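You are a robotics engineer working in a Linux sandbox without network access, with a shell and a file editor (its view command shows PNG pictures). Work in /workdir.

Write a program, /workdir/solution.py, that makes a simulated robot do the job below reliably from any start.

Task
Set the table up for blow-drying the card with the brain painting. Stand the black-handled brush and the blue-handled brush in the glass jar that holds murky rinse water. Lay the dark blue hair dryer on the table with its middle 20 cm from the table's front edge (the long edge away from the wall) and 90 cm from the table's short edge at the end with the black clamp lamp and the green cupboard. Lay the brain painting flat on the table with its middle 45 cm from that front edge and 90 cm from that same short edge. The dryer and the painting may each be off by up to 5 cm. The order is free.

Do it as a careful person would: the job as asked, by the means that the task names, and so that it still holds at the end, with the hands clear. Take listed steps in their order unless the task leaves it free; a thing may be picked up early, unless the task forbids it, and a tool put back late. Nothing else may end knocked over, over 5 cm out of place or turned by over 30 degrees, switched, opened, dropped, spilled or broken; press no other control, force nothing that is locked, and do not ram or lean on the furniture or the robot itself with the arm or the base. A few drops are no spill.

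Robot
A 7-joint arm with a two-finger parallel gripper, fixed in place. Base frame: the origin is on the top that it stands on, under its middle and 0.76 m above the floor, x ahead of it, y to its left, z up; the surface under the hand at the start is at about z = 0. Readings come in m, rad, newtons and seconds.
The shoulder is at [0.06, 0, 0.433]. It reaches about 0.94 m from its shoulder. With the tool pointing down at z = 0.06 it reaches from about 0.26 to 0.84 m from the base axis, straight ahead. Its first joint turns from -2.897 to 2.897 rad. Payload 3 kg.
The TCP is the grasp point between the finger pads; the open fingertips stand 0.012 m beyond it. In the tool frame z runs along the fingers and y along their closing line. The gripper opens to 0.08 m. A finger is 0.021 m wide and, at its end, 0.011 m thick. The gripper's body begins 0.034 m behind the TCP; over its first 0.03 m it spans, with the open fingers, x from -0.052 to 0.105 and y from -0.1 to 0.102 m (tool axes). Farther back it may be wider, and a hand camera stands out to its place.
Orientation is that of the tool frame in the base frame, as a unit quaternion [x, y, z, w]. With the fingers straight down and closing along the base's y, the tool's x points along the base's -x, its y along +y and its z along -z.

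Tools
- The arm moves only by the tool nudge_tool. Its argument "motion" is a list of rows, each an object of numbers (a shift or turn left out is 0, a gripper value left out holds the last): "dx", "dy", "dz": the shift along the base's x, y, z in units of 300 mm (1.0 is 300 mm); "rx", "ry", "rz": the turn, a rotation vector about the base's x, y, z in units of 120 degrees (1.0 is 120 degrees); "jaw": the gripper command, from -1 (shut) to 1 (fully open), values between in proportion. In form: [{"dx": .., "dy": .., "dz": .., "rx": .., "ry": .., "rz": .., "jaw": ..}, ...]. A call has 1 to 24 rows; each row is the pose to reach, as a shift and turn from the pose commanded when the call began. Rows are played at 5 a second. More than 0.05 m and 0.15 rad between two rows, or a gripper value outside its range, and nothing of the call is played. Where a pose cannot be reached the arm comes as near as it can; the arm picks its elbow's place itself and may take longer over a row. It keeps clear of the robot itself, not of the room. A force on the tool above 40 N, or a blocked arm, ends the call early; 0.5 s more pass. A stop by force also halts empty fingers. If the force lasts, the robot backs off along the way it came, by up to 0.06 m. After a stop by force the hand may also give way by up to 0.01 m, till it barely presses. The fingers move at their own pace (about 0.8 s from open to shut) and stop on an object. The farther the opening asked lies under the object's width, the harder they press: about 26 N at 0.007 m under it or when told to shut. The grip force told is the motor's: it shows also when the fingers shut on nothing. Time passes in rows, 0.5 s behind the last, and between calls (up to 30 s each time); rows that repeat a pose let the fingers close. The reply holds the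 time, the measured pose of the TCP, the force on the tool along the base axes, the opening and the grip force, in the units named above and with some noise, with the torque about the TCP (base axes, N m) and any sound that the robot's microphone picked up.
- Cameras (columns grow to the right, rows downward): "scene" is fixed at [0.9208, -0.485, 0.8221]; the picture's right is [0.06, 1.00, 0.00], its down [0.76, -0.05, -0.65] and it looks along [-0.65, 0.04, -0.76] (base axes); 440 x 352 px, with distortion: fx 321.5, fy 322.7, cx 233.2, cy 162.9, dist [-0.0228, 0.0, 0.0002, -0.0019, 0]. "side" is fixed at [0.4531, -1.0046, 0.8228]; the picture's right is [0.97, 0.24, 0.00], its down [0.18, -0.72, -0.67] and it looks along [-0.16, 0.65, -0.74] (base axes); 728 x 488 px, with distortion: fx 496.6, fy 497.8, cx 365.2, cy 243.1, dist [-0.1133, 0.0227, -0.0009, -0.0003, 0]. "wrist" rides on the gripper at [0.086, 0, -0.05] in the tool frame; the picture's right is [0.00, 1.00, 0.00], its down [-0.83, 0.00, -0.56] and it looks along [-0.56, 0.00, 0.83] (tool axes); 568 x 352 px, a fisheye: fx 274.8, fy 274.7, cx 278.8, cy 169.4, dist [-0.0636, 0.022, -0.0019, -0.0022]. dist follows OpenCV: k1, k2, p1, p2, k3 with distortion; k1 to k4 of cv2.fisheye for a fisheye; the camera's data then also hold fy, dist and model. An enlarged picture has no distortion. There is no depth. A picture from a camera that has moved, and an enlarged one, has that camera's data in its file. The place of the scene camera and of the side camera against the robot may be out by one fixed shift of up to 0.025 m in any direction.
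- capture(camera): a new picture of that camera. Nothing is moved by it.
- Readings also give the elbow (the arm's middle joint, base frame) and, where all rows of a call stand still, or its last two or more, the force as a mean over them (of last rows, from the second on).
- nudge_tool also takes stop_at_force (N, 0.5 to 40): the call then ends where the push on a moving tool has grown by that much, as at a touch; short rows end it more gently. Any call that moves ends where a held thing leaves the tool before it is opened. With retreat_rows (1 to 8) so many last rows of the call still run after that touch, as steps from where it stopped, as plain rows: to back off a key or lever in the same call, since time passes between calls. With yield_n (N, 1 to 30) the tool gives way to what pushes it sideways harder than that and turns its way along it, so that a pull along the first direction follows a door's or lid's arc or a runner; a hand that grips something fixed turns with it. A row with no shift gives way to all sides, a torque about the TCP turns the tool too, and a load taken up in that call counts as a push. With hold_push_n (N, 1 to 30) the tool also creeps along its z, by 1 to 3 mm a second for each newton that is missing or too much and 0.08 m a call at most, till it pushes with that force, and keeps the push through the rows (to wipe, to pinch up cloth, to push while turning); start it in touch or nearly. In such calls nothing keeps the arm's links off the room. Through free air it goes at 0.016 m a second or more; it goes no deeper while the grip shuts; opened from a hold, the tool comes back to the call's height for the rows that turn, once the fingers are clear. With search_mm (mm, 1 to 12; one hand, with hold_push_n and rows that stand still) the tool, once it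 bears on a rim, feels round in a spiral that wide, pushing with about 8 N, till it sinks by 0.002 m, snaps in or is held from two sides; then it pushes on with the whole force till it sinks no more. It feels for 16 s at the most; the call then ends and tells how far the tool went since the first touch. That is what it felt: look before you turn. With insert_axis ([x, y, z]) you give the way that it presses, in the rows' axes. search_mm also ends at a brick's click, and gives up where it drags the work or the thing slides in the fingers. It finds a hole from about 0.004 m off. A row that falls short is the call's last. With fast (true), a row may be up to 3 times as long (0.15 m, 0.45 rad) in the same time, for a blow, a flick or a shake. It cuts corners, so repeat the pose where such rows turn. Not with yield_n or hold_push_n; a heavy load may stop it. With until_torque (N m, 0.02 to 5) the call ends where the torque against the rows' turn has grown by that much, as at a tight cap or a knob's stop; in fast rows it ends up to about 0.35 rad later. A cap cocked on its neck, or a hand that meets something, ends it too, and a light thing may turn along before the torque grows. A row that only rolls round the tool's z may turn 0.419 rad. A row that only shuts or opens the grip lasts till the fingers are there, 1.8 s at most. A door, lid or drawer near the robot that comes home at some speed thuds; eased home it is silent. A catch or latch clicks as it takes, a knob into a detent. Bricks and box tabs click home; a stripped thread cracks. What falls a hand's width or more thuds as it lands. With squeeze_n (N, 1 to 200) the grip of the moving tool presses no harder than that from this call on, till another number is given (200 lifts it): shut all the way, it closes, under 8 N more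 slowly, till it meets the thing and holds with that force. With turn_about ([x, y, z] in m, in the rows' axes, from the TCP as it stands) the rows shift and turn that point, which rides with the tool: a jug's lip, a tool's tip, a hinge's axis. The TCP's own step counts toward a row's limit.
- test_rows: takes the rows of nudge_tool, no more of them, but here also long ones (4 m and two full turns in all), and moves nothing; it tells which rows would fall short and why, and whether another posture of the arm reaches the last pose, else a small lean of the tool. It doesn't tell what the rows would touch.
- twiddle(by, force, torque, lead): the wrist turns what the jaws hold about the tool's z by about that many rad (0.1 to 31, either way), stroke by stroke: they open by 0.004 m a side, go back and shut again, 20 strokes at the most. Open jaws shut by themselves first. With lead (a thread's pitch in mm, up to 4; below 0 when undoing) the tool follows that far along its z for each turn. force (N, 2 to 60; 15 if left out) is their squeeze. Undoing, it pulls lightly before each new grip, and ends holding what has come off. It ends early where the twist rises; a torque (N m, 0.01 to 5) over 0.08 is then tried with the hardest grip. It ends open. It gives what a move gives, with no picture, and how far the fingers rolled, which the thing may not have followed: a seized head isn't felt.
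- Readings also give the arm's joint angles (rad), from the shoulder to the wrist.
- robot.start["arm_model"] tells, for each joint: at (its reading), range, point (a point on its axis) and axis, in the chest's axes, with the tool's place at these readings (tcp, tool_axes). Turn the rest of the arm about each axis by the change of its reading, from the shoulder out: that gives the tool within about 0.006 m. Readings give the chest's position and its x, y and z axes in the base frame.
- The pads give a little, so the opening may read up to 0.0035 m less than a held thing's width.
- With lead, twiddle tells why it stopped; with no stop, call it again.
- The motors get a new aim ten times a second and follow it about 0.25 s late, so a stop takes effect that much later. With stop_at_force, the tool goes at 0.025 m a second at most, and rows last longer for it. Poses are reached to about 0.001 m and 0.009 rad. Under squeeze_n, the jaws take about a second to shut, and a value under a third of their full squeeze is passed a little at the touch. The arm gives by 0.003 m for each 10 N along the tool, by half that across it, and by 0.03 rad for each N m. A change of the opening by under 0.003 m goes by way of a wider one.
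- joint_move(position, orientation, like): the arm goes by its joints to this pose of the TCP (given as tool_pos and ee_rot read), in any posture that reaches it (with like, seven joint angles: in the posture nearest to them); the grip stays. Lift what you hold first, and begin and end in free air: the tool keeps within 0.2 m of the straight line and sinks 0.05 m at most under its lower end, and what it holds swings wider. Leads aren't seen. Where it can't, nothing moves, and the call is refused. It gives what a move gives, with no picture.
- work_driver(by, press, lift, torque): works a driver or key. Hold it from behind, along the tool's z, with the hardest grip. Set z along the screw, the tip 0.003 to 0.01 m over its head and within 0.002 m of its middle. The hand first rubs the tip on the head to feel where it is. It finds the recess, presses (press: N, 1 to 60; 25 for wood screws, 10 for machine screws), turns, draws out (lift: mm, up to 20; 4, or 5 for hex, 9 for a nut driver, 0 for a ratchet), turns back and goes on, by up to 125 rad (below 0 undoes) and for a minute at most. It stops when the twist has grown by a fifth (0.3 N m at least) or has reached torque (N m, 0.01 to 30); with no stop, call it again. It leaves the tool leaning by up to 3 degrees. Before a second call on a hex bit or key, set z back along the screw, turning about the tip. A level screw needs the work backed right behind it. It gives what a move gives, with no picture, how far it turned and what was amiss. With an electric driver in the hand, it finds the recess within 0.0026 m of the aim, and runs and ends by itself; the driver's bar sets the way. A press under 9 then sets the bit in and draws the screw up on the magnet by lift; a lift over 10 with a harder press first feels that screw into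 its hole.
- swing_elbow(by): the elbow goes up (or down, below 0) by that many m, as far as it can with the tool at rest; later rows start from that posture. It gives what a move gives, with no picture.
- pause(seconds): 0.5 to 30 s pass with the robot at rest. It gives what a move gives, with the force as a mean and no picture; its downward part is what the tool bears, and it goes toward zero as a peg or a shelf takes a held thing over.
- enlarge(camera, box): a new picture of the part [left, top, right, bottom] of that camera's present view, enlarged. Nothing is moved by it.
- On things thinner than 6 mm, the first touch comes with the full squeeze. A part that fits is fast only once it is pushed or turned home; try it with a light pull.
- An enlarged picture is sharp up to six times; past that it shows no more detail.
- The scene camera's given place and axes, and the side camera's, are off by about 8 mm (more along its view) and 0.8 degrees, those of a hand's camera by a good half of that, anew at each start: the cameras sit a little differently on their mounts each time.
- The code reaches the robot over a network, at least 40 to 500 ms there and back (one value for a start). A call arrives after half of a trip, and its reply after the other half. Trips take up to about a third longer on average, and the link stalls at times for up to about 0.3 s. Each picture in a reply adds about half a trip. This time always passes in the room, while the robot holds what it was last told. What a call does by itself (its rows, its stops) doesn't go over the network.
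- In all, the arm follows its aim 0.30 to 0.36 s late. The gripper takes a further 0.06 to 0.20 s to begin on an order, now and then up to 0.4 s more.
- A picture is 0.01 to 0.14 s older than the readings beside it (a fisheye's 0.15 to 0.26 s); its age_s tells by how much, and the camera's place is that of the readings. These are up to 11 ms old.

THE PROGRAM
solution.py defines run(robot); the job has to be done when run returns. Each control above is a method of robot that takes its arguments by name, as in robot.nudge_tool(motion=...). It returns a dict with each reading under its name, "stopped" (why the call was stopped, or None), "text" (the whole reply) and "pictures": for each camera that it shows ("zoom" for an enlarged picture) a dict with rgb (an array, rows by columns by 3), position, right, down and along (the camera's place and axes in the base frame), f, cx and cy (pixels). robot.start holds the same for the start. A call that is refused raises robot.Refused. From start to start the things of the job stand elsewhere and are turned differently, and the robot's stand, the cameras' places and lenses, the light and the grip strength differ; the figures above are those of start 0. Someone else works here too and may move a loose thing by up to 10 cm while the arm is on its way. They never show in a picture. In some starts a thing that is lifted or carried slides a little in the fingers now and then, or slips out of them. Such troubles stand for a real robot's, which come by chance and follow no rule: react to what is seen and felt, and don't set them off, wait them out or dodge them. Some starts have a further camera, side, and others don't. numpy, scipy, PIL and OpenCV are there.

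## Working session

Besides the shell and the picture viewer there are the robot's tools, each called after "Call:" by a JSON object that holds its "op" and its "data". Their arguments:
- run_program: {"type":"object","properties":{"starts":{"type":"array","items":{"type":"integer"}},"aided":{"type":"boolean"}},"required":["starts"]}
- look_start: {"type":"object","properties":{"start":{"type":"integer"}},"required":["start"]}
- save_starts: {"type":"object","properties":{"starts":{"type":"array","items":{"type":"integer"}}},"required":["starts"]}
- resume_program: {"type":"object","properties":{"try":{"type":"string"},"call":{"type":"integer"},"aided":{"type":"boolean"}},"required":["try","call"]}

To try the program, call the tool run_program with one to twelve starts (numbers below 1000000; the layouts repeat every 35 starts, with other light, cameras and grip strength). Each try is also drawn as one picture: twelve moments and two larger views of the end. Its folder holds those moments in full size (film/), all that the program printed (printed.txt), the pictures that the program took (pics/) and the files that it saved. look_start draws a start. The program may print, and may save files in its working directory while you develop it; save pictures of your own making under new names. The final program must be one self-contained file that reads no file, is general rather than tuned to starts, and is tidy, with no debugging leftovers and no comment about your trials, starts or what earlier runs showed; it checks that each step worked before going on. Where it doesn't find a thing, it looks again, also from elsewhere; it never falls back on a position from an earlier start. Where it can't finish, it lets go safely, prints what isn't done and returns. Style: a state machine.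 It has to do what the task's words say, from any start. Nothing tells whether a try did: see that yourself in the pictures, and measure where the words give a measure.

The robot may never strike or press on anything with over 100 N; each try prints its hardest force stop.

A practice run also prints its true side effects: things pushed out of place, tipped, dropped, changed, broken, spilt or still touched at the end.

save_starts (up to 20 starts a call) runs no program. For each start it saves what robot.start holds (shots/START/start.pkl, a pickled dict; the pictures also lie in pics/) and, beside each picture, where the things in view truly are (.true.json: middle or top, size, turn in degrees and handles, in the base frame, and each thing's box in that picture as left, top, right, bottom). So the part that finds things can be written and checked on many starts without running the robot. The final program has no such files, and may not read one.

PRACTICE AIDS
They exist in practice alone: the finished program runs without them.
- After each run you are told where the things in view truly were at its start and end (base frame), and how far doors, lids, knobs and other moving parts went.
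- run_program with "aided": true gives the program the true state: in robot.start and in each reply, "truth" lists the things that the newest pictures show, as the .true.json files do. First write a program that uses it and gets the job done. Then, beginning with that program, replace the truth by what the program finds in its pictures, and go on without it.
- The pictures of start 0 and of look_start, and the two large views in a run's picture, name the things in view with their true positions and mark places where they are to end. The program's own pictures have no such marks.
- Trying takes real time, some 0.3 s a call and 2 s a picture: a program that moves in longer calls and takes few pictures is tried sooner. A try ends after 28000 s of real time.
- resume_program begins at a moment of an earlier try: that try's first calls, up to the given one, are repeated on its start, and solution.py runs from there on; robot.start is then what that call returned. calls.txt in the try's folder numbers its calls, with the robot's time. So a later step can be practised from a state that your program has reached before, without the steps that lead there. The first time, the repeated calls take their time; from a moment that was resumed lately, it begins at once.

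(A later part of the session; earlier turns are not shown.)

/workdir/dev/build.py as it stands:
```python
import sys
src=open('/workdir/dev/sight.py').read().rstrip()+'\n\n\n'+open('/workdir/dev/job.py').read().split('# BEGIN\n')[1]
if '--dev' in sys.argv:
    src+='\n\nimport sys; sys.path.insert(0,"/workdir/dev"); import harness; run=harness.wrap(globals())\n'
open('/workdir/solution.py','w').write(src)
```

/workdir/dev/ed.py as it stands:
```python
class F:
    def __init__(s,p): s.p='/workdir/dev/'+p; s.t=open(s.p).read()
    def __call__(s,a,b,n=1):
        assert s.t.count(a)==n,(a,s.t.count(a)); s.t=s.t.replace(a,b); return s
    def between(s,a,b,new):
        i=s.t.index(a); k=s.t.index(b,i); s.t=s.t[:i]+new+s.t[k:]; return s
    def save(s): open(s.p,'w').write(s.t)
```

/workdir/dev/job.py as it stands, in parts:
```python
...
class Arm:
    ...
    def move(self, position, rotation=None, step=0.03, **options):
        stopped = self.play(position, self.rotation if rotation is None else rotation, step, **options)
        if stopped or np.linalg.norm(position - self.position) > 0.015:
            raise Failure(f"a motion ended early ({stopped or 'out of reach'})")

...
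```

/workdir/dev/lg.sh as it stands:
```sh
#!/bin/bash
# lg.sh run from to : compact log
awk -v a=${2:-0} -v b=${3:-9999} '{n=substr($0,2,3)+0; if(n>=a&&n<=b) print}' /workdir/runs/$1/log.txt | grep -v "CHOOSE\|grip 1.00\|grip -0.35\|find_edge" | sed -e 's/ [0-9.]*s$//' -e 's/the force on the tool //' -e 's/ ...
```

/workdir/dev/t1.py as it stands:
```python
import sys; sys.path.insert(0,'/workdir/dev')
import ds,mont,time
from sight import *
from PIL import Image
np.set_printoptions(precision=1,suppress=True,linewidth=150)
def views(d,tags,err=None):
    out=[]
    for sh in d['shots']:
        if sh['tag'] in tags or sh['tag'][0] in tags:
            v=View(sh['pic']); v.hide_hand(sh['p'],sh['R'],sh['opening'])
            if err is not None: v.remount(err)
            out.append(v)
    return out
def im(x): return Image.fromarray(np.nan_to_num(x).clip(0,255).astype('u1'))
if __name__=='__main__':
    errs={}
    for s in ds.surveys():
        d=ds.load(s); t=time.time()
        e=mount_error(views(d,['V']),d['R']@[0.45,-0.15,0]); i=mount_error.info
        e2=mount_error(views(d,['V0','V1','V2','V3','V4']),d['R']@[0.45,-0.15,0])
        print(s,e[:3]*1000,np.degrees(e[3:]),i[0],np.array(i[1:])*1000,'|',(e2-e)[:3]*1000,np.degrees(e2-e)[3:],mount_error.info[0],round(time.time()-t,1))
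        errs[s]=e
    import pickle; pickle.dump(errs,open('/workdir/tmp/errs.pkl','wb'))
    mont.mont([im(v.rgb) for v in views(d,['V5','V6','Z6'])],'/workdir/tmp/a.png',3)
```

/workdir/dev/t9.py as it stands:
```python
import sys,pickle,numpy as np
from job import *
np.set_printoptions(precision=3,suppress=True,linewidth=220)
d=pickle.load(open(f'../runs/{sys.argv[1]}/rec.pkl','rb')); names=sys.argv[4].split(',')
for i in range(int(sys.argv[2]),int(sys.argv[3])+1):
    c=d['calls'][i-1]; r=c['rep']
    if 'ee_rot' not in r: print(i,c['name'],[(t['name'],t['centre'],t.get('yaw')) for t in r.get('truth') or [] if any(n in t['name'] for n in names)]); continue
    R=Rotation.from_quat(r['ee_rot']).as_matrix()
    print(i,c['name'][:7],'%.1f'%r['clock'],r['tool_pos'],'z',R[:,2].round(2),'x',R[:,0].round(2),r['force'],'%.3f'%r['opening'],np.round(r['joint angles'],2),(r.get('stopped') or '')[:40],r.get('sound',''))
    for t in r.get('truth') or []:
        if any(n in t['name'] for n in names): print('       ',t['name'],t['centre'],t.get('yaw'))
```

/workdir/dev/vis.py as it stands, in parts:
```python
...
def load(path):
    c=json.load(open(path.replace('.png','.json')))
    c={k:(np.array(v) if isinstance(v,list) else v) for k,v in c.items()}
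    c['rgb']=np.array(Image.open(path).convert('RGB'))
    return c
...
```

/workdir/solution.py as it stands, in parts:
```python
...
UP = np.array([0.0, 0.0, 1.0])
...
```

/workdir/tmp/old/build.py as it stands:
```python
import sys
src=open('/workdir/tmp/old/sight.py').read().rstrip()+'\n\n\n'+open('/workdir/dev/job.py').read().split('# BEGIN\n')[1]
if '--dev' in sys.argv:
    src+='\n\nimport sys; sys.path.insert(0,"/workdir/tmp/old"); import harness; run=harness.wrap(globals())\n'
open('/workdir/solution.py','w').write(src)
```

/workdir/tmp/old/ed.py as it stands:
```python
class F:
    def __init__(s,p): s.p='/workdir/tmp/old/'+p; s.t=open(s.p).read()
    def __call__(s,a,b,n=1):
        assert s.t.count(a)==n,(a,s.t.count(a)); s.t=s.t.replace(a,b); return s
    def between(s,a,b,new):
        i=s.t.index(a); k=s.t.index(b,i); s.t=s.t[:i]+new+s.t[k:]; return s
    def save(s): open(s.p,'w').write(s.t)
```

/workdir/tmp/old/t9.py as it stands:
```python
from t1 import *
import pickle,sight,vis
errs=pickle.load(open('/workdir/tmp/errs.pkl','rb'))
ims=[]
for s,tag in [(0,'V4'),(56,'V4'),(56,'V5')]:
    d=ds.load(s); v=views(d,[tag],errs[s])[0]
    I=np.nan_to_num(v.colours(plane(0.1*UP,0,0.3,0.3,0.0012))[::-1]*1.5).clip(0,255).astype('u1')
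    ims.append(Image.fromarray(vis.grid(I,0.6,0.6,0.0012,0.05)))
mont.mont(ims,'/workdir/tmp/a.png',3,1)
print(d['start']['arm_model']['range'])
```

Call:
{"op": "run_program", "data": {"starts": [30,100,101,65], "aided": true}}

```text
start 30: the program ran to its end; ended at 684 s after 406 calls; force stops 0; side effects: none; picture: runs/046_start30/film.png
truly, at the start (base frame, m): flat brush middle [0.349, -0.446, 0.004], turned -96.0 degrees; rinse water jar middle [0.154, -0.592, 0.053], turned -98.0 degrees; round brush middle [0.323, -0.776, 0.004], turned -161.0 degrees; hair dryer middle [0.572, -0.546, 0.046], turned 47.0 degrees; work table front strip top [0.265, -0.654, 0.0], turned -45.0 degrees; brain painting middle [0.553, -0.32, 0.001]; paint-stained table middle top [0.439, -0.368, 0.0], turned -45.0 degrees; black lamp head middle [0.442, -0.039, 0.422], turned to -0.0 degrees (shut -25.0, open 40.0); indigo paint pan middle [0.516, -0.128, 0.008], turned -43.0 degrees; blank card middle [0.392, -0.074, 0.0]; violet paint pan middle [0.534, -0.144, 0.008], turned -43.0 degrees; sap green paint pan middle [0.552, -0.161, 0.008], turned -43.0 degrees; speckled paint box middle [0.561, -0.165, 0.009], turned -43.0 degrees; burnt sienna paint pan middle [0.57, -0.178, 0.008], turned -43.0 degrees; cobalt blue paint pan middle [0.54, -0.102, 0.008], turned -43.0 degrees; lamp black paint pan middle [0.588, -0.195, 0.008], turned -43.0 degrees
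truly, at the end (base frame, m): flat brush middle [0.168, -0.584, 0.086], turned -150.0 degrees; rinse water jar middle [0.154, -0.592, 0.053], turned -98.0 degrees; round brush middle [0.166, -0.576, 0.083], turned -152.0 degrees; hair dryer middle [0.401, -0.676, 0.046], turned 54.0 degrees; work table front strip top [0.265, -0.654, 0.0], turned -45.0 degrees; brain painting middle [0.567, -0.499, 0.001]; paint-stained table middle top [0.439, -0.368, 0.0], turned -45.0 degrees; dryer filter lid middle [0.409, -0.543, 0.047], turned to -0.0 degrees (shut 0.0, open 110.0); cool shot button middle [0.409, -0.643, 0.031], slid to -0.0 (shut 0.0, open 0.004); dryer speed switch middle [0.443, -0.639, 0.045], slid to -0.0 (shut 0.0, open 0.016); dryer heat switch middle [0.462, -0.648, 0.041], slid to 0.016 (shut 0.0, open 0.016)
truly, parts that move: black lamp head turns from -25 (shut) to 40 (open) degrees: -0 at the start, -0 to -0 on the way, -0 at the end; dryer filter lid turns from 0 (shut) to 110 (open) degrees: -0 at the start, -0 to -0 on the way, -0 at the end; cool shot button slides from 0 (shut) to 4 (open) mm: -0 at the start, -0 to -0 on the way, -0 at the end; dryer speed switch slides from 0 (shut) to 16 (open) mm: -0 at the start, -0 to -0 on the way, -0 at the end; dryer heat switch slides from 0 (shut) to 16 (open) mm: 16 at the start, 16 to 16 on the way, 16 at the end
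GRASP_DRYER: a motion ended early (stopped in row 7: the held thing left the tool; the commanded pose is now the measured one)
Done.

start 100: the program ran to its end; ended at 596 s after 386 calls; force stops 0; side effects: none; picture: runs/046_start100/film.png
truly, at the start (base frame, m): flat brush middle [0.349, -0.446, 0.004], turned -96.0 degrees; rinse water jar middle [0.154, -0.592, 0.053], turned -98.0 degrees; round brush middle [0.323, -0.776, 0.004], turned -161.0 degrees; hair dryer middle [0.572, -0.546, 0.046], turned 47.0 degrees; work table front strip top [0.265, -0.654, 0.0], turned -45.0 degrees; brain painting middle [0.553, -0.32, 0.001]; paint-stained table middle top [0.439, -0.368, 0.0], turned -45.0 degrees
truly, at the end (base frame, m): flat brush middle [0.169, -0.585, 0.086], turned -149.0 degrees; rinse water jar middle [0.154, -0.592, 0.053], turned -98.0 degrees; round brush middle [0.158, -0.579, 0.077], turned -157.0 degrees; hair dryer middle [0.393, -0.679, 0.046], turned 37.0 degrees; work table front strip top [0.265, -0.654, 0.0], turned -45.0 degrees; brain painting middle [0.565, -0.5, 0.001]; paint-stained table middle top [0.439, -0.368, 0.0], turned -45.0 degrees; cool shot button middle [0.41, -0.65, 0.031], slid to -0.0 (shut 0.0, open 0.004); dryer filter lid middle [0.441, -0.555, 0.047], turned to -0.0 degrees (shut 0.0, open 110.0); dryer speed switch middle [0.444, -0.657, 0.045], slid to -0.0 (shut 0.0, open 0.016); dryer heat switch middle [0.459, -0.67, 0.041], slid to 0.016 (shut 0.0, open 0.016)
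truly, parts that move: dryer filter lid turns from 0 (shut) to 110 (open) degrees: -0 at the start, -0 to -0 on the way, -0 at the end; cool shot button slides from 0 (shut) to 4 (open) mm: -0 at the start, -0 to -0 on the way, -0 at the end; dryer speed switch slides from 0 (shut) to 16 (open) mm: -0 at the start, -0 to -0 on the way, -0 at the end; dryer heat switch slides from 0 (shut) to 16 (open) mm: 16 at the start, 16 to 16 on the way, 16 at the end; black lamp head turns from -25 (shut) to 40 (open) degrees: -0 at the start, -0 to -0 on the way, -0 at the end; white lamp head turns from -25 (shut) to 40 (open) degrees: -0 at the start, -0 to -0 on the way, -0 at the end
GRASP_BRUSH: the fingers have not closed on the black-handled brush
Done.

start 101: the program ran to its end; ended at 614 s after 329 calls; force stops 0; side effects: none; picture: runs/046_start101/film.png
truly, at the start (base frame, m): flat brush middle [0.282, -0.43, 0.004], turned -163.0 degrees; rinse water jar middle [0.073, -0.337, 0.053], turned -86.0 degrees; round brush middle [0.386, -0.725, 0.004], turned 31.0 degrees; hair dryer middle [0.606, -0.545, 0.046], turned -37.0 degrees; work table front strip top [0.265, -0.654, 0.0], turned -45.0 degrees; brain painting middle [0.553, -0.32, 0.001]; paint-stained table middle top [0.439, -0.368, 0.0], turned -45.0 degrees; black lamp head middle [0.442, -0.039, 0.422], turned to -0.0 degrees (shut -25.0, open 40.0); white lamp head middle [0.846, -0.311, 0.442], turned to -0.0 degrees (shut -25.0, open 40.0); bottle cap middle [0.781, -0.067, 0.099], turned -44.0 degrees; bottle cap middle [0.728, -0.014, 0.099], turned -30.0 degrees; bottle cap middle [0.675, 0.039, 0.099], turned -30.0 degrees; red oxide paint bottle middle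 [0.781, -0.067, 0.052], turned -44.0 degrees; turquoise paint pan middle [0.648, -0.202, 0.008], turned -43.0 degrees; grey paint pan middle [0.612, -0.168, 0.008], turned -43.0 degrees; lime green paint pan middle [0.666, -0.219, 0.008], turned -43.0 degrees
truly, at the end (base frame, m): flat brush middle [0.089, -0.332, 0.086], turned -153.0 degrees; rinse water jar middle [0.073, -0.337, 0.053], turned -86.0 degrees; round brush middle [0.079, -0.326, 0.077], turned -160.0 degrees; hair dryer middle [0.393, -0.676, 0.046], turned 22.0 degrees; work table front strip top [0.265, -0.654, 0.0], turned -45.0 degrees; brain painting middle [0.565, -0.497, 0.001]; paint-stained table middle top [0.439, -0.368, 0.0], turned -45.0 degrees
truly, parts that move: black lamp head turns from -25 (shut) to 40 (open) degrees: -0 at the start, -0 to -0 on the way, -0 at the end; white lamp head turns from -25 (shut) to 40 (open) degrees: -0 at the start, -0 to -0 on the way, -0 at the end; dryer speed switch slides from 0 (shut) to 16 (open) mm: -0 at the start, -0 to -0 on the way, -0 at the end; cool shot button slides from 0 (shut) to 4 (open) mm: -0 at the start, -0 to -0 on the way, -0 at the end; dryer heat switch slides from 0 (shut) to 16 (open) mm: 16 at the start, 16 to 16 on the way, 16 at the end; dryer filter lid turns from 0 (shut) to 110 (open) degrees: -0 at the start, -0 to -0 on the way, -0 at the end
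Done.

start 65: the program ran to its end; ended at 504 s after 325 calls; force stops 0; side effects: none; picture: runs/046_start65/film.png
truly, at the start (base frame, m): flat brush middle [0.349, -0.446, 0.004], turned -96.0 degrees; rinse water jar middle [0.154, -0.592, 0.053], turned -98.0 degrees; round brush middle [0.323, -0.776, 0.004], turned -161.0 degrees; hair dryer middle [0.572, -0.546, 0.046], turned 47.0 degrees; work table front strip top [0.265, -0.654, 0.0], turned -45.0 degrees; brain painting middle [0.553, -0.32, 0.001]; paint-stained table middle top [0.439, -0.368, 0.0], turned -45.0 degrees; black lamp head middle [0.442, -0.039, 0.422], turned to -0.0 degrees (shut -25.0, open 40.0)
truly, at the end (base frame, m): flat brush middle [0.139, -0.587, 0.086], turned -21.0 degrees; rinse water jar middle [0.154, -0.592, 0.053], turned -98.0 degrees; round brush middle [0.135, -0.594, 0.082], turned -28.0 degrees; hair dryer middle [0.393, -0.678, 0.046], turned 37.0 degrees; work table front strip top [0.265, -0.654, 0.0], turned -45.0 degrees; brain painting middle [0.564, -0.495, 0.001]; paint-stained table middle top [0.439, -0.368, 0.0], turned -45.0 degrees; cool shot button middle [0.411, -0.648, 0.031], slid to -0.0 (shut 0.0, open 0.004); dryer filter lid middle [0.44, -0.553, 0.047], turned to -0.0 degrees (shut 0.0, open 110.0); dryer speed switch middle [0.445, -0.655, 0.045], slid to -0.0 (shut 0.0, open 0.016); dryer heat switch middle [0.46, -0.669, 0.041], slid to 0.016 (shut 0.0, open 0.016)
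truly, parts that move: black lamp head turns from -25 (shut) to 40 (open) degrees: -0 at the start, -0 to -0 on the way, -0 at the end; dryer filter lid turns from 0 (shut) to 110 (open) degrees: -0 at the start, -0 to -0 on the way, -0 at the end; cool shot button slides from 0 (shut) to 4 (open) mm: -0 at the start, -0 to -0 on the way, -0 at the end; dryer speed switch slides from 0 (shut) to 16 (open) mm: -0 at the start, -0 to -0 on the way, -0 at the end; dryer heat switch slides from 0 (shut) to 16 (open) mm: 16 at the start, 16 to 16 on the way, 16 at the end; white lamp head turns from -25 (shut) to 40 (open) degrees: -0 at the start, -0 to -0 on the way, -0 at the end
Done.
```

```bash
cd /workdir && for r in 30 100 101 65; do echo == $r; dev/lg.sh 046_start$r 0 999 | grep "FETCH\|GRASP_B\|grip -1\|PRINT\|held" | cut -c1-110; done; cd dev; n=$(grep -m1 "have not closed" ../runs/046_start100/log.txt | cut -c2-4); python3 t9.py 046_start100 $((n-6)) $n flat | cut -c1-100
```

```text
== 30
[ 79 122] GRASP_BRUSH black [1. 0.175 0. 0.045]
[ 89 145] grip -1.00 -> 0.0045
[ 97 158] held 0.95 swing 0 slide 3 true-believed [-1. -0. 2.] open 0.0045
[100 167] held 0.86 swing 1 slide 4 true-believed [-1. -0. 2.] open 0.0045
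[116 191] FETCH_BRUSH blue [0. 0. 0. 0.314 0. ]
[184 306] GRASP_BRUSH blue [1. 0.175 0. 0.045]
[193 331] grip -1.00 -> 0.0050
[201 344] held 1.01 swing -35 slide 13 true-believed [-2. -0. 29.] open 0.0043
[209 355] held 0.81 swing -1 slide 3 true-believed [-1. -0. -2.] open 0.0043
[212 363] held 0.55 swing -2 slide 37 true-believed [-1. -0. -1.] open 0.0043
[234 405] grip -1.00 -> 0.0639
[235 408] stop: row 7: the held thing left the tool; the commanded [0.499, -0.5183, 0.0938] [-0.2, 0.3, 0.0]
[235 408] PRINT GRASP_DRYER: a motion ended early (stopped in row 7: the held thing left the tool; the command
[294 502] grip -1.00 -> 0.0632
[406 684] PRINT Done.
== 100
[ 77 105] GRASP_BRUSH black [1. 0.175 0. 0.045]
[ 87 128] grip -1.00 -> 0.0000
[ 87 128] PRINT GRASP_BRUSH: the fingers have not closed on the black
[138 200] GRASP_BRUSH black [1. 0.175 0. 0.045]
[147 221] grip -1.00 -> 0.0048
[155 234] held 0.96 swing 0 slide 5 true-believed [3. 0. 1.] open 0.0048
[158 242] held 0.84 swing 1 slide 4 true-believed [3. 0. 1.] open 0.0048
[174 266] FETCH_BRUSH blue [0. 1. 0. 0.314 0. ]
[239 363] GRASP_BRUSH blue [1. 0.175 0. 0.045]
[248 388] grip -1.00 -> 0.0054
[256 400] held 1.07 swing 1 slide 1 true-believed [1. 0. 2.] open 0.0054
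[259 408] held 0.73 swing -1 slide 2 true-believed [1. 1. 2.] open 0.0054
[283 453] grip -1.00 -> 0.0632
[386 596] PRINT Done.
== 101
[ 72 116] GRASP_BRUSH black [1. 0.175 0. 0.045]
[ 82 149] grip -1.00 -> 0.0050
[ 90 163] held 0.92 swing 0 slide 2 true-believed [1. 0. 1.] open 0.0050
[ 93 172] held 0.81 swing -0 slide 6 true-believed [ 0. -0. 1.] open 0.0050
[110 202] FETCH_BRUSH blue [ 0. 1. 0. -0.314 0. ]
[173 321] GRASP_BRUSH blue [0. 0.175 0. 0.045]
[183 350] grip -1.00 -> 0.0055
[191 365] held 1.02 swing -0 slide 1 true-believed [1. 1. 1.] open 0.0055
[194 374] held 0.74 swing 1 slide -2 true-believed [1. 0. 1.] open 0.0055
[226 437] grip -1.00 -> 0.0629
[329 613] PRINT Done.
== 65
[ 76 103] GRASP_BRUSH black [1. 0.175 0. 0.045]
[ 86 126] grip -1.00 -> 0.0047
[ 96 143] held 0.70 swing 1 slide 15 true-believed [3. 0. 2.] open 0.0047
[ 99 151] held 0.54 swing 1 slide 19 true-believed [ 4. -0. 2.] open 0.0047
[115 175] FETCH_BRUSH blue [0. 1. 0. 0.314 0. ]
[177 271] GRASP_BRUSH blue [1. 0.175 0. 0.045]
[186 296] grip -1.00 -> 0.0056
[194 310] held 0.73 swing -1 slide 11 true-believed [0. 0. 0.] open 0.0056
[197 318] held 0.51 swing 16 slide -4 true-believed [1. 0. 1.] open 0.0056
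[222 361] grip -1.00 -> 0.0632
[325 504] PRINT Done.
81 capture [('flat brush', [0.349, -0.446, 0.004], -96.0)]
82 nudge_t 113.4 [0.3524, -0.3899, 0.1451] z [-0.02 -0.17 -0.99] x [-0.12 -0.98  0.17] [0.3, 0.0, 0.
        flat brush [0.349, -0.446, 0.004] -96.0
83 nudge_t 115.4 [0.3522, -0.39, 0.145] z [-0.02 -0.17 -0.99] x [-0.12 -0.98  0.17] [0.4, 0.1, -0.2]
        flat brush [0.349, -0.446, 0.004] -96.0
84 nudge_t 121.3 [0.3552, -0.389, 0.0275] z [-0.02 -0.17 -0.99] x [-0.12 -0.98  0.17] [-0.1, 0.5, -0
        flat brush [0.318, -0.357, 0.004] -96.0
85 nudge_t 124.9 [0.3541, -0.3889, 0.0137] z [-0.02 -0.17 -0.99] x [-0.12 -0.98  0.17] [-0.4, -0.1, 
        flat brush [0.318, -0.357, 0.004] -96.0
86 nudge_t 126.2 [0.3543, -0.3888, 0.0137] z [-0.02 -0.17 -0.99] x [-0.12 -0.98  0.17] [-0.9, 0.2, -
        flat brush [0.318, -0.357, 0.004] -96.0
87 nudge_t 128.0 [0.3543, -0.3888, 0.0137] z [-0.02 -0.17 -0.99] x [-0.12 -0.98  0.17] [-0.5, 0.5, -
        flat brush [0.318, -0.357, 0.004] -96.0
```

```bash
cd /workdir/dev && python3 - <<'E'
import pickle,glob,numpy as np
for f in sorted(glob.glob('../runs/04[56]*/rec.pkl')):
    d=pickle.load(open(f,'rb')); C=d['calls']; o=[]
    for i,c in enumerate(C):
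        if c['name']=='nudge_tool' and 'dz' in c['kw']['motion'][-1] and 0<c['kw']['motion'][-1]['dz']*300<1.2 and abs(c['kw']['motion'][-1]['dx'])<1e-6:
            o.append('%.1f:%.1f'%(c['kw']['motion'][-1]['dz']*300,1000*(c['rep']['tool_pos'][2]-C[i-1]['rep']['tool_pos'][2])))
    print(f.split('/')[2],*o)
E
```

```text
045_start0 1.0:1.6 1.0:1.2 1.0:1.1
045_start2 1.0:1.1 1.0:1.1 1.0:0.0
045_start23 1.0:0.9 1.0:1.0 1.0:1.1
045_start3 1.0:0.9 1.0:1.0 1.0:0.9 1.0:1.2 1.0:1.1 1.0:1.4 1.0:0.8 1.0:1.5 1.0:1.0
045_start30 1.0:1.2 1.0:0.9 1.0:1.2 1.0:1.0 1.0:1.0 1.0:1.1 1.0:1.1 1.0:1.2 1.0:0.6 1.0:0.8 1.0:1.1 1.0:0.6
045_start31 1.0:0.9 1.0:0.9 1.0:0.8
045_start380 1.0:0.5 1.0:0.9 1.0:0.0
045_start5 1.0:1.0 1.0:0.8 1.0:0.8
046_start100 0.5:0.0 0.5:0.0 1.0:1.1 1.0:1.0 1.0:0.0 0.5:0.0
046_start101 0.5:0.0 1.0:1.1 1.0:0.1 1.0:1.1 0.5:0.9
046_start30 0.5:0.0 1.0:1.0 1.0:0.9 1.0:0.6 0.5:0.0
046_start65 0.5:0.0 1.0:0.8 1.0:1.1 1.0:1.1 0.5:0.0
```

```bash
cd /workdir/dev && python3 - <<'E'
from ed import F
F('job.py')("""        arm.move(arm.position + 0.0005 * UP)
""","").save()
E
cd .. && python3 dev/build.py && md5sum solution.py && awk 'length>120' solution.py; grep -n "harness\|pickle\|open(" solution.py; sed -n 1,510p solution.py
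```

```text
ef29e5bcc057c92c257a1aac7ec43022  solution.py
"""Sets the table up for blow-drying the brain painting.

A state machine finds the table's edges, surveys the table with the wrist camera, stands the two brushes in the jar,
lays the hair dryer at its place and slides the painting to its place. Each step is checked, and the job ends with a
survey that sees everything done.
"""
import itertools
from dataclasses import dataclass, replace
from enum import Enum, auto
from functools import partial

import cv2
import numpy as np
from scipy.optimize import least_squares
from scipy.spatial.distance import cdist
from scipy.spatial.transform import Rotation

UP = np.array([0.0, 0.0, 1.0])
FLAT = np.array([1.0, 1.0, 0.0])
CIRCLE = np.radians(np.arange(0, 360, 15))
WOOD = np.array([125.0, 95.0, 71.0])
UNSEEN = -1000.0


def heading(angle):
    return np.stack([np.cos(angle), np.sin(angle), np.zeros_like(angle, float)], -1)


def about_z(angle):
    ahead = heading(angle)
    return np.stack([ahead, np.cross(UP, ahead), np.broadcast_to(UP, ahead.shape)], -1)


def unit(vector):
    return vector / np.linalg.norm(vector, axis=-1, keepdims=True)


def wrap(angle):
    return (angle + np.pi) % (2 * np.pi) - np.pi


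def span(half, step):
    return np.arange(-round(half / step), round(half / step) + 1) * step


def plane(centre, yaw, half_length, half_width, step):
    """Points of a level grid: columns run along the yaw, rows across it."""
    return (centre + span(half_length, step)[None, :, None] * heading(yaw)
            + span(half_width, step)[:, None, None] * heading(yaw + np.pi / 2))


class View:
    """A picture, balanced on the colour of the wood, and the camera that took it."""

    def __init__(self, picture, error=np.zeros(6)):
        """The error of the camera's pose is a shift and a turn in its own axes."""
        self.lens = picture
        axes = np.array([picture[key] for key in ("right", "down", "along")], float)
        self.place = picture["position"] + error[:3] @ axes
        self.axes = Rotation.from_rotvec(error[3:]).as_matrix() @ axes
        rgb = picture["rgb"].astype(np.float32)
        red, green, blue = np.moveaxis(rgb, -1, 0)
        wood = (red > 1.1 * green) & (green > 1.1 * blue) & (red > 50)
        gain = WOOD / np.median(rgb[wood], 0) if wood.mean() > 0.1 else 1.0
        self.rgb = (rgb * gain).astype(np.float32)

    def hide(self, points, limit=1.3):
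        """Blank out the convex hull of the points."""
        pixels = self.pixels(points, limit)
        if (pixels != UNSEEN).all():
            cv2.fillConvexPoly(self.rgb, cv2.convexHull(pixels.astype(np.int32)), (np.nan,) * 3)

    def hide_own_hand(self, position, rotation, opening):
        outline = np.array([(x, opening / 2 + y, z) for x in (-0.013, 0.013) for y, z in (
            (-0.003, 0.015), (0.014, 0.015), (-0.003, -0.04), (0.03, -0.014), (0.04, -0.04))])
        palm = np.array([(x, y, z) for x in (-0.02, 0.02) for y in (0.0, 0.05, 0.11) for z in (-0.032, -0.06)])
        for part, side in itertools.product((outline, palm), (1, -1)):
            self.hide(position + (part * [1, side, 1]) @ rotation.T, limit=np.pi)

    def hide_spheres(self, spheres):
        for centre, radius in zip(spheres[:, :3], spheres[:, 3]):
            ray = unit(centre - self.place)
            across = unit(np.cross(ray, self.axes[0]))
            self.hide(centre + radius * heading(CIRCLE) @ [across, np.cross(ray, across), ray])

    def pixels(self, points, limit=1.0):
        x, y, z = np.moveaxis((points - self.place) @ self.axes.T, -1, 0)
        lens, k = self.lens, self.lens.get("dist")
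        radius = np.hypot(x, y) + 1e-9
        angle = np.arctan2(radius, z)
        if lens.get("model") == "fisheye":
            square = angle ** 2
            scale = angle * (1 + square * (k[0] + square * (k[1] + square * (k[2] + square * k[3])))) / radius
            a, b = x * scale, y * scale
        else:
            a, b = x / np.maximum(z, 0.01), y / np.maximum(z, 0.01)
            if k is not None:
                square = np.minimum(a * a + b * b, 2.0)
                scale = 1 + square * (k[0] + square * (k[1] + square * k[4]))
                a, b = (a * scale + 2 * k[2] * a * b + k[3] * (square + 2 * a * a),
                        b * scale + 2 * k[3] * a * b + k[2] * (square + 2 * b * b))
        pixels = np.stack([lens["cx"] + lens["f"] * a, lens["cy"] + lens.get("fy", lens["f"]) * b], -1)
        pixels[angle > limit] = UNSEEN
        return pixels.astype(np.float32)

    def sample(self, image, points):
        """The values of an image, laid over the picture, at a table of points; NaN where they are not in it."""
        return cv2.remap(image, self.pixels(points), None, cv2.INTER_LINEAR, borderValue=(np.nan,) * 3)

    def colours(self, points):
        return self.sample(self.rgb, points)


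def shade(colours):
    """Logarithmic brightness, zero for bare wood."""
    return np.log((colours.mean(-1) + 15) / (WOOD.mean() + 15)).astype(np.float32)


def smooth(image, sigma):
    """Gaussian blur that leaves out, and keeps, the unseen pixels."""
    seen = np.isfinite(image).astype(np.float32)
    blurred = cv2.GaussianBlur(np.nan_to_num(image), (0, 0), sigma) / (cv2.GaussianBlur(seen, (0, 0), sigma) + 1e-6)
    return np.where(seen > 0, blurred, np.nan).astype(np.float32)


def camera_error(views, centre, trusted=()):
    """The error of pose, common to the views, that best makes the table's stains coincide in all and trusted ones."""
    step, half = 0.002, 0.45
    grid = plane(centre, 0.0, half, half, step)
    everyone = [*views, *trusted]
    maps = [shade(view.colours(grid)) for view in everyone]
    inside = [cv2.erode(np.isfinite(image).astype(np.uint8), np.ones((25, 25))) for image in maps]
    maps = [np.nan_to_num(128 + 400 * (smooth(image, 1) - smooth(image, 6)), nan=128).clip(0, 255).astype(np.uint8)
            for image in maps]
    matches = []
    for a, b in itertools.combinations(range(len(everyone)), 2):
        marks = cv2.goodFeaturesToTrack(maps[a], 150, 0.02, 10, mask=inside[a] & inside[b])
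        if a >= len(views) or marks is None:
            continue
        found, tracked, residue = cv2.calcOpticalFlowPyrLK(maps[a], maps[b], marks, None, winSize=(21, 21), maxLevel=3)
        good = (tracked[:, 0] > 0) & (residue[:, 0] < 13) & (np.linalg.norm(found - marks, axis=-1)[:, 0] < 30)
        matches += [((a, b), np.column_stack([pair * step, [0, 0]])) for pair in np.hstack([marks, found])[good]]
    if len(matches) < 60:
        return None
    seen_by, stains = (np.array(column) for column in zip(*matches))
    places, axes = (np.array([getattr(view, name) for view in everyone])[seen_by] for name in ("place", "axes"))
    rays = np.einsum("npij,npj->npi", axes, grid[0, 0] + stains - places)
    suspect = seen_by[..., None] < len(views)

    def gaps(error):
        origin = places + suspect * (error[:3] @ axes)
        turned = np.where(suspect, rays @ Rotation.from_rotvec(error[3:]).as_matrix(), rays)
        ray = np.einsum("npi,npij->npj", turned, axes)
        hit = origin - ray * (origin[..., 2:] / ray[..., 2:])
        return np.append((hit[:, 0] - hit[:, 1])[:, :2], 0.1 * error)

    fit = least_squares(gaps, np.zeros(6))
    for scale in (0.01, 0.003, 0.001):
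        fit = least_squares(gaps, fit.x, loss="cauchy", f_scale=scale)
    return fit.x if np.median(np.abs(fit.fun)) < 0.001 else None


def ramp(value, zero, one):
    return np.clip((value - zero) / (one - zero), 0.0, 1.0)


def average(values, axis=-1, unseen=0.0):
    """Mean of the seen values; `unseen` where there are none."""
    seen = np.isfinite(values).sum(axis)
    return np.where(seen > 0, np.nansum(values, axis) / np.maximum(seen, 1), unseen)


class Chart:
    """Values laid out on a level grid."""

    def __init__(self, area, height, step):
        centre, self.yaw, half_length, half_width = area
        self.step = step
        self.grid = plane(centre * FLAT + height * UP, self.yaw, half_length, half_width, step)
        self.map = np.full(self.grid.shape[:2], np.nan, np.float32)

    def paint(self, views, feature):
        """Fill the chart with a feature of the views' colours; near and steep views count most."""
        total, weights = 0.0, 0.0
        for view in views:
            values = feature(view.colours(self.grid))
            rays = view.place - self.grid
            detail = view.lens["f"] * rays[..., 2] ** 2 / np.linalg.norm(rays, axis=-1) ** 3
            weight = np.isfinite(values) * detail ** 2
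            total, weights = total + weight * np.nan_to_num(values), weights + weight
        self.map[weights > 0] = (total / (weights + 1e-9))[weights > 0]
        return self

    def under(self, poses, x, y, unseen=0.0):
        """The values at the points (x, y) of a thing's own frame, for each of its poses (x, y, yaw)."""
        origin = (poses[:, :2] - self.grid[0, 0, :2]) @ about_z(self.yaw)[:2, :2]
        turn = np.exp(1j * (poses[:, 2:] - self.yaw))
        at = ((origin[:, :1] + 1j * origin[:, 1:] + turn * (x + 1j * y)) / self.step).astype(np.complex64)
        values = cv2.remap(self.map, at.real.copy(), at.imag.copy(), cv2.INTER_LINEAR, borderValue=np.nan)
        return np.where(np.isnan(values), np.float32(unseen), values)

    def ridge(self, poses, x):
        """How far the values on a thing's axis stand out from those a brush's width to either side."""
        left, right = (self.under(poses, x, side) for side in (-0.008, 0.008))
        return self.under(poses, x, 0.0) - 0.7 * np.maximum(left, right) - 0.3 * np.minimum(left, right)


@dataclass
class Sighting:
    place: np.ndarray
    yaw: float
    score: float
    side: int = 1


def best_fit(score, trials, steps):
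    """The best of the trials, refined on ever finer grids, and its score."""
    scores = np.concatenate([score(trials[i:i + 8000]) for i in range(0, len(trials), 8000)])
    best = trials[np.argsort(-scores)[:20]]
    steps = np.array(list(itertools.product((0, -1, 1), repeat=len(steps)))) * steps
    for scale in (1, 1, 0.5, 0.5, 0.25, 0.25, 0.12):
        trials = best[:, None] + scale * steps
        scores = score(trials.reshape(-1, best.shape[1])).reshape(len(best), -1)
        best = trials[np.arange(len(best)), scores.argmax(1)]
    return best[scores.max(1).argmax()], scores.max()


def best_pose(score, seeds, yaws, shift, turn, least):
    """The pose on the table that scores best, if it scores at least so much."""
    if not len(seeds):
        return None
    poses = np.column_stack([np.repeat(seeds, len(yaws), 0), np.tile(yaws, len(seeds))])
    (x, y, yaw), best = best_fit(score, poses, (shift, shift, turn))
    return Sighting(np.array([x, y, 0.0]), wrap(yaw), best) if best >= least else None


@dataclass(frozen=True)
class Brush:
    """A brush's ends are measured towards its bristles, from a point of its handle just behind the ferrule."""
    name: str
    butt: float
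    tip: float
    blue: bool

    @property
    def length(self):
        return self.tip - self.butt

    def resembles(self, tint):
        return ramp(tint, 0.1, 0.5) if self.blue else ramp(tint, 0.5, 0.15)


BRUSHES = (Brush("blue-handled brush", -0.099, 0.069, True), Brush("black-handled brush", -0.129, 0.063, False))
FERRULE = (0.015, 0.049)
BARREL_X = np.array([-0.113, -0.08, -0.05, -0.03, -0.01, 0.01, 0.03, 0.08, 0.105, 0.12])
BARREL_RADIUS = np.array([0.019, 0.0225, 0.026, 0.03, 0.036, 0.0405, 0.043, 0.045, 0.043, 0.03])
BARREL_HEIGHT = 0.0445
DRYER_HANDLE = np.array([[0.047, -0.03, -0.004], [0.068, -0.145, -0.03]])
JAR_RADIUS, JAR_MOUTH, JAR_HEIGHT, WATER_HEIGHT = 0.04, 0.035, 0.105, 0.057
CARD_SIDE = 0.10


def lacquer(colours):
    """Black or navy lacquer, with its lettering and highlights rubbed out; shadows on the wood stay brown."""
    plain = cv2.morphologyEx(np.nan_to_num(colours, nan=255.0), cv2.MORPH_OPEN, np.ones((5, 5)))
    red, blue = plain[..., 0], plain[..., 2]
    return ramp(red + 2.2 * np.maximum(red - blue, 0), 115, 65) + 0 * colours[..., 0]


def navy(colours):
    red, green, blue = np.moveaxis(colours, -1, 0)
    return ramp(blue - np.maximum(red, green), 3, 14)


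def metal(colours):
    red, _, blue = np.moveaxis(colours, -1, 0)
    return ramp(blue, 72, 115) * ramp(np.abs(red - blue - 12), 40, 25)


def murk(colours):
    red, green, blue = np.moveaxis(colours + 1, -1, 0)
    return ramp(red / green, 1.29, 1.22) * ramp(green / blue, 1.0, 1.06)


def hair(colours):
    """Bristles are dark, or have taken the colour of the rinse water."""
    _, green, blue = np.moveaxis(colours, -1, 0)
    return np.maximum(ramp(green, 85, 50), murk(colours) * ramp(blue / (green + 1), 0.9, 0.82))


def find_brush(views, area, brush):
    """A dark handle of the brush's colour, a bright ferrule and bristles in one line; unlike the cord, it ends."""
    dark, blue, bright, hairy = (Chart(area, 0.004, 0.00125).paint(views, feature)
                                 for feature in (lacquer, navy, metal, hair))
    shaft = np.linspace(brush.butt + 0.008, FERRULE[0] - 0.003, 16)
    lettering = (shaft > -0.06) & (shaft < -0.01)
    arc = np.exp(1j * np.linspace(-1.1, 1.1, 9))

    def match(poses):
        handle = dark.ridge(poses, shaft)
        handle[:, lettering] = np.maximum(handle[:, lettering], bright.ridge(poses, shaft[lettering]))
        whole = dark.under(poses, shaft[~lettering], 0.0).mean(1)
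        ferrule = bright.ridge(poses, np.linspace(FERRULE[0] + 0.002, FERRULE[1] - 0.002, 6)).mean(1)
        bristles = hairy.under(poses, np.linspace(FERRULE[1] + 0.004, brush.tip - 0.006, 2), 0.0).mean(1)
        beyond = np.min([np.ptp(dark.under(poses, brush.butt - reach * arc.real, reach * arc.imag), 1)
                         for reach in (0.01, 0.018, 0.026)], 0)
        colour = brush.resembles(blue.under(poses, shaft[2:], 0.0).mean(1))
        return (colour * whole * handle.mean(1).clip(0) ** 0.8 * ferrule.clip(0) ** 0.5 * (0.5 + 0.5 * bristles)
                * (1 - (0.2 if brush.blue else 0.45) * ramp(beyond, 0.25, 0.6)))

    lines = (dark.map - smooth(dark.map, 5) > 0.2) & (dark.map > 0.6)
    seeds = dark.grid[::3, ::3, :2][lines[::3, ::3]]
    return best_pose(match, seeds, np.radians(np.arange(0, 360, 4)), 0.002, 0.03, least=0.42)


def find_cord(views, area):
    """Points along the long, thin, black things on the table."""
    dark = Chart(area, 0.005, 0.002).paint(views, lambda colours: ramp(colours.max(-1), 75, 45))
    disc = cv2.getStructuringElement(cv2.MORPH_ELLIPSE, (9, 9))
    thin = cv2.morphologyEx(np.nan_to_num(dark.map), cv2.MORPH_TOPHAT, disc)
    ends = np.round(9 * heading(CIRCLE[:12])[:, :2]).astype(int)
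    strokes = [cv2.line(np.zeros((19, 19), np.uint8), (9 + end).tolist(), (9 - end).tolist(), 1) for end in ends]
    lines = np.max([cv2.morphologyEx(thin, cv2.MORPH_OPEN, stroke) for stroke in strokes], 0) > 0.45
    _, labels, boxes, _ = cv2.connectedComponentsWithStats(cv2.dilate(lines.astype(np.uint8), np.ones((3, 3))))
    lines &= np.hypot(boxes[:, 2], boxes[:, 3])[labels] * dark.step > 0.075
    return dark.grid[::2, ::2][lines[::2, ::2]]


def on_and_beside(view, image, rows):
    """An image's values at straight rows of points in space, and a brush's width to their sides."""
    across = 0.007 * unit(np.cross(rows[:, -1] - rows[:, 0], rows[:, 0] - view.place))[:, None]
    left, middle, right = (view.sample(image, rows + side * across) for side in (-1, 0, 1))
    return middle, 0.7 * np.fmax(left, right) + 0.3 * np.fmin(left, right)


def find_held(view, grip, axes, brush, ahead):
    """How far a held brush has swung from the first axis towards the second, and how far its tip is from the grip.

    Where the handle is in front of something dark, only its hue, the ferrule and the bristles tell.
    """
    dark, blue, bright = lacquer(view.rgb), navy(view.rgb), metal(view.rgb)
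    x = np.arange(brush.butt - 0.026, brush.tip - 0.003, 0.004)
    handle, ferrule, bristles = (np.digitize(x, (brush.butt, *FERRULE)) == part for part in (1, 2, 3))

    def match(trials):
        swing, offset, slide = trials.T
        along = (x - brush.tip + ahead + slide[:, None])[..., None] * (heading(swing)[:, None, :2] @ axes)
        rows = grip + offset[:, None, None] * axes[1] + along
        on, beside = on_and_beside(view, dark, rows)
        hue, shine = (np.subtract(*on_and_beside(view, image, rows)).clip(0) for image in (blue, bright))
        line = on - beside
        evidence = np.select([handle, ferrule, bristles],
                             [np.fmax(line, hue * brush.blue) + on - 1, shine - line.clip(0), line.clip(0)],
                             default=-line.clip(0))
        oddness = 0.1 * np.abs(swing) + 0.1 * (offset / 0.006) ** 2 + np.abs(slide)
        return np.nansum(evidence, 1) / handle.sum() - oddness

    trials = itertools.product(span(1.2, 0.03), span(0.006, 0.003), np.arange(0.02, brush.length, 0.008) - ahead)
    (swing, _, slide), score = best_fit(match, np.array(list(trials)), (0.015, 0.0015, 0.004))
    return (swing, ahead + slide) if score > 0.2 else None


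def find_standing(views, jar, brush):
    """The ends of a handle of the brush's colour that all views show rising out of the jar."""
    maps = [(view, lacquer(view.rgb), cv2.dilate(np.nan_to_num(navy(view.rgb)), np.ones((3, 3)))) for view in views]

    def axis(trials):
        foot = jar + np.column_stack([trials[:, :2], np.full(len(trials), 0.008)])
        return foot, unit(jar + np.column_stack([trials[:, 2:], np.full(len(trials), JAR_HEIGHT)]) - foot)

    def match(trials):
        foot, direction = axis(trials)
        handles = foot[:, None] + np.linspace(0.08, brush.length - 0.01, 12)[:, None] * direction[:, None]
        on, beside = np.stack([average(np.array(on_and_beside(view, dark, handles))) for view, dark, _ in maps], 1)
        tint = np.median([average(view.sample(blue, handles)) for view, _, blue in maps], 0)
        inside = np.linalg.norm(trials.reshape(-1, 2, 2), axis=-1).max(1) < JAR_MOUTH
        return inside * on.min(0) ** 2 * (on - beside).mean(0) * brush.resembles(tint)

    feet, mouths = (plane(0.0, 0.0, JAR_MOUTH, JAR_MOUTH, step)[..., :2].reshape(-1, 2) for step in (0.011, 0.003))
    trials = np.hstack([np.repeat(feet, len(mouths), 0), np.tile(mouths, (len(feet), 1))])
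    best, score = best_fit(match, trials, (0.006, 0.006, 0.002, 0.002))
    (foot,), (direction,) = axis(best[None])
    return np.array([foot, foot + brush.length * direction]) if score > 0.2 else None


def find_dryer(views, area):
    """The middle of the dryer's barrel, its yaw from nozzle to rear, and the side that its handle is on."""
    def plastic(colours):
        red, _, blue = np.moveaxis(smooth(colours, 0.6), -1, 0)
        return ramp(red, 100, 60) * ramp(blue - 0.75 * red, -2, 2)

    dark = Chart(area, BARREL_HEIGHT, 0.002).paint(views, plastic)
    x = np.linspace(-0.11, 0.10, 15)
    radius = np.interp(x, BARREL_X, BARREL_RADIUS)
    grip = DRYER_HANDLE[0] + np.linspace(0.3, 0.95, 6)[:, None] * (DRYER_HANDLE[1] - DRYER_HANDLE[0])

    def outline(margin, side):
        ends = np.array([-0.012, 0.0, 0.012])
        return (np.concatenate([x, x, grip[:, 0] - 0.015 - margin, grip[:, 0] + 0.015 + margin,
                                [BARREL_X[0] - margin] * 3, [BARREL_X[-1] + margin] * 3]),
                np.concatenate([radius + margin, -radius - margin, side * grip[:, 1], side * grip[:, 1], ends, ends]))

    def match(poses, side):
        inside = sum(dark.under(poses, *outline(-margin, side), unseen=0.3) for margin in (0.003, 0.011))
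        outside = sum(dark.under(poses, *outline(margin, side), unseen=0.3) for margin in (0.003, 0.011))
        return (inside - outside).mean(1) / 2

    seeds = dark.grid[::3, ::3, :2][smooth(dark.map, 8)[::3, ::3] > 0.85]
    yaws = np.radians(np.arange(0, 360, 8))
    found = {side: best_pose(partial(match, side=side), seeds, yaws, 0.004, 0.06, least=0.45) for side in (1, -1)}
    return max((replace(sighting, side=side) for side, sighting in found.items() if sighting),
               key=lambda sighting: sighting.score, default=None)


def find_jar(views, area, doubt=0.0):
    """A thin dark rim above opaque olive water, which may glare; with some doubt if it is off the area's middle."""
    def thin_line(colours):
        level = shade(colours)
        closed = cv2.morphologyEx(np.nan_to_num(level), cv2.MORPH_CLOSE, np.ones((5, 5)))
        return ramp(closed - level, 0.03, 0.3)

    def murk_or_glare(colours):
        return np.maximum(murk(colours), ramp(colours.min(-1), 190, 220))

    rim = Chart(area, JAR_HEIGHT, 0.0015).paint(views, thin_line)
    surface = Chart(area, WATER_HEIGHT, 0.003).paint(views, murk_or_glare)
    bottom = Chart(area, 0.015, 0.003).paint(views, murk)
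    ring = np.exp(2j * np.pi * np.arange(36) / 36)

    def circle(chart, poses, radius):
        values = chart.under(poses, radius * ring.real, radius * ring.imag, np.nan)
        return np.nansum(values, 1) / np.maximum(np.isfinite(values).sum(1), 0.7 * len(ring))

    def match(poses):
        within, on, beyond = (circle(rim, poses, JAR_MOUTH + offset) for offset in (-0.005, 0.0, 0.005))
        top, base = (circle(chart, poses, 0.012) + circle(chart, poses, 0.024) for chart in (surface, bottom))
        trust = 1 - doubt * ramp(np.linalg.norm(poses[:, :2] - area[0][:2], axis=1), 0.01, 0.02)
        return trust * (on - (within + beyond) / 2).clip(0) * ramp(top, 0.0, 1.2) * ramp(base, -0.2, 1.0)

    return best_pose(match, surface.grid[..., :2][smooth(surface.map, 5) > 0.4], np.zeros(1), 0.0015, 0.0, least=0.3)


def find_card(views, area):
    """The beige square with a line drawing in its middle."""
    def beige(colours):
        red, green, blue = np.moveaxis(cv2.dilate(np.nan_to_num(colours), np.ones((3, 3))) + 1, -1, 0)
        return ramp(green, 125, 155) * ramp(red / blue, 1.1, 1.2) * ramp(red / green, 1.02, 1.07) + 0 * colours[..., 0]

    paper = Chart(area, 0.001, 0.002).paint(views, beige)
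    along = np.linspace(-1, 1, 8, endpoint=False)
    square = np.concatenate([(along + 1j) * 1j ** k for k in range(4)])

    def border(poses, half):
        return paper.under(poses, half * square.real, half * square.imag).mean(1)

    def match(poses):
        inside = np.mean([border(poses, half) for half in (0.015, 0.03, 0.042, CARD_SIDE / 2 - 0.002)], 0)
        return inside - (border(poses, CARD_SIDE / 2 + 0.004) + border(poses, CARD_SIDE / 2 + 0.01)) / 2

    seeds = paper.grid[::2, ::2, :2][smooth(paper.map, 10)[::2, ::2] > 0.3]
    return best_pose(match, seeds, np.radians(np.arange(0, 90, 6)), 0.003, 0.05, least=0.4)


def table_direction(views):
    """The direction from the robot's foot to the dryer, the one large navy thing; roughly along the table."""
    grid = plane(BARREL_HEIGHT * UP, 0.0, 1.15, 1.15, 0.006)
    votes = 0.0
    for view in views:
        red, green, blue = np.moveaxis(view.colours(grid), -1, 0)
        dark_blue = (blue > 1.4 * np.maximum(red, green) + 2) & (blue < 80)
        votes += cv2.GaussianBlur(dark_blue.astype(np.float32), (0, 0), 6)
    votes[np.linalg.norm(grid * FLAT, axis=-1) < 0.33] = 0
    x, y, _ = grid.reshape(-1, 3)[votes.argmax()]
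    return np.arctan2(y, x) if votes.max() > 0.1 else None


def find_edge(views, area, turns):
    """The table's edge that runs along the area, with the table to its left.

    On the table all views show the same texture at the same place; beyond the edge, where the floor lies deeper,
    they differ.
    """
    centre, yaw, half_length, half_width = area
    alike, border = (Chart((centre, yaw, half_length + 0.1, half_width + 0.15), 0.0, 0.002) for _ in range(2))
    tones = [np.log(smooth(view.colours(alike.grid), 1.0) + 15) for view in views]
    grain = np.array([np.tanh((tone - smooth(tone, 4)).mean(-1) / 0.03) for tone in tones])
    count, power = np.isfinite(grain).sum(0), np.nansum(grain ** 2, 0)
    shared, total = (cv2.GaussianBlur(image.astype(np.float32), (0, 0), 2)
                     for image in (np.nansum(grain, 0) ** 2 - power, (count - 1) * power))
    steps = np.array([ramp(np.linalg.norm(np.gradient(tone, axis=0), axis=-1), 0.0, 0.04) for tone in tones])
    alike.map[count >= 2] = (shared / (total + 1e-3))[count >= 2]
    border.map[count >= 2] = np.exp(average(np.log(steps + 0.05), 0))[count >= 2]
    along = span(half_length, 0.01)
    x, depth = (axis.ravel() for axis in np.meshgrid(along, np.arange(0.008, 0.06, 0.01)))

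    def match(poses):
        sides = np.nan_to_num(alike.under(poses, x, depth, np.nan) - alike.under(poses, x, -depth, np.nan)).mean(1)
        return sides * border.under(poses, along, 0.0).mean(1)

    seeds = (centre + span(half_width, 0.002)[:, None] * heading(yaw + np.pi / 2))[:, :2]
    return best_pose(match, seeds, yaw + turns, 0.001, 0.003 * (len(turns) > 1), least=0.2)


DOWN = np.diag([-1.0, 1.0, -1.0])
CAMERA = np.array([0.086, 0.0, -0.05])
CAMERA_TILT = np.radians(30)
PINCH = np.array([0.0, 0.0, 0.009])
OPEN, BRUSH_OPENING = 0.08, 0.026
FETCH_OPENINGS = (0.018, 0.012, 0.007)
PINCH_ROLL = np.radians(15)
```

```bash
cd /workdir && cp solution.py tmp/sol_v11.py && cp dev/job.py tmp/job_v11.py && cp dev/sight.py tmp/sight_v11.py
```

```text
(no output)
```

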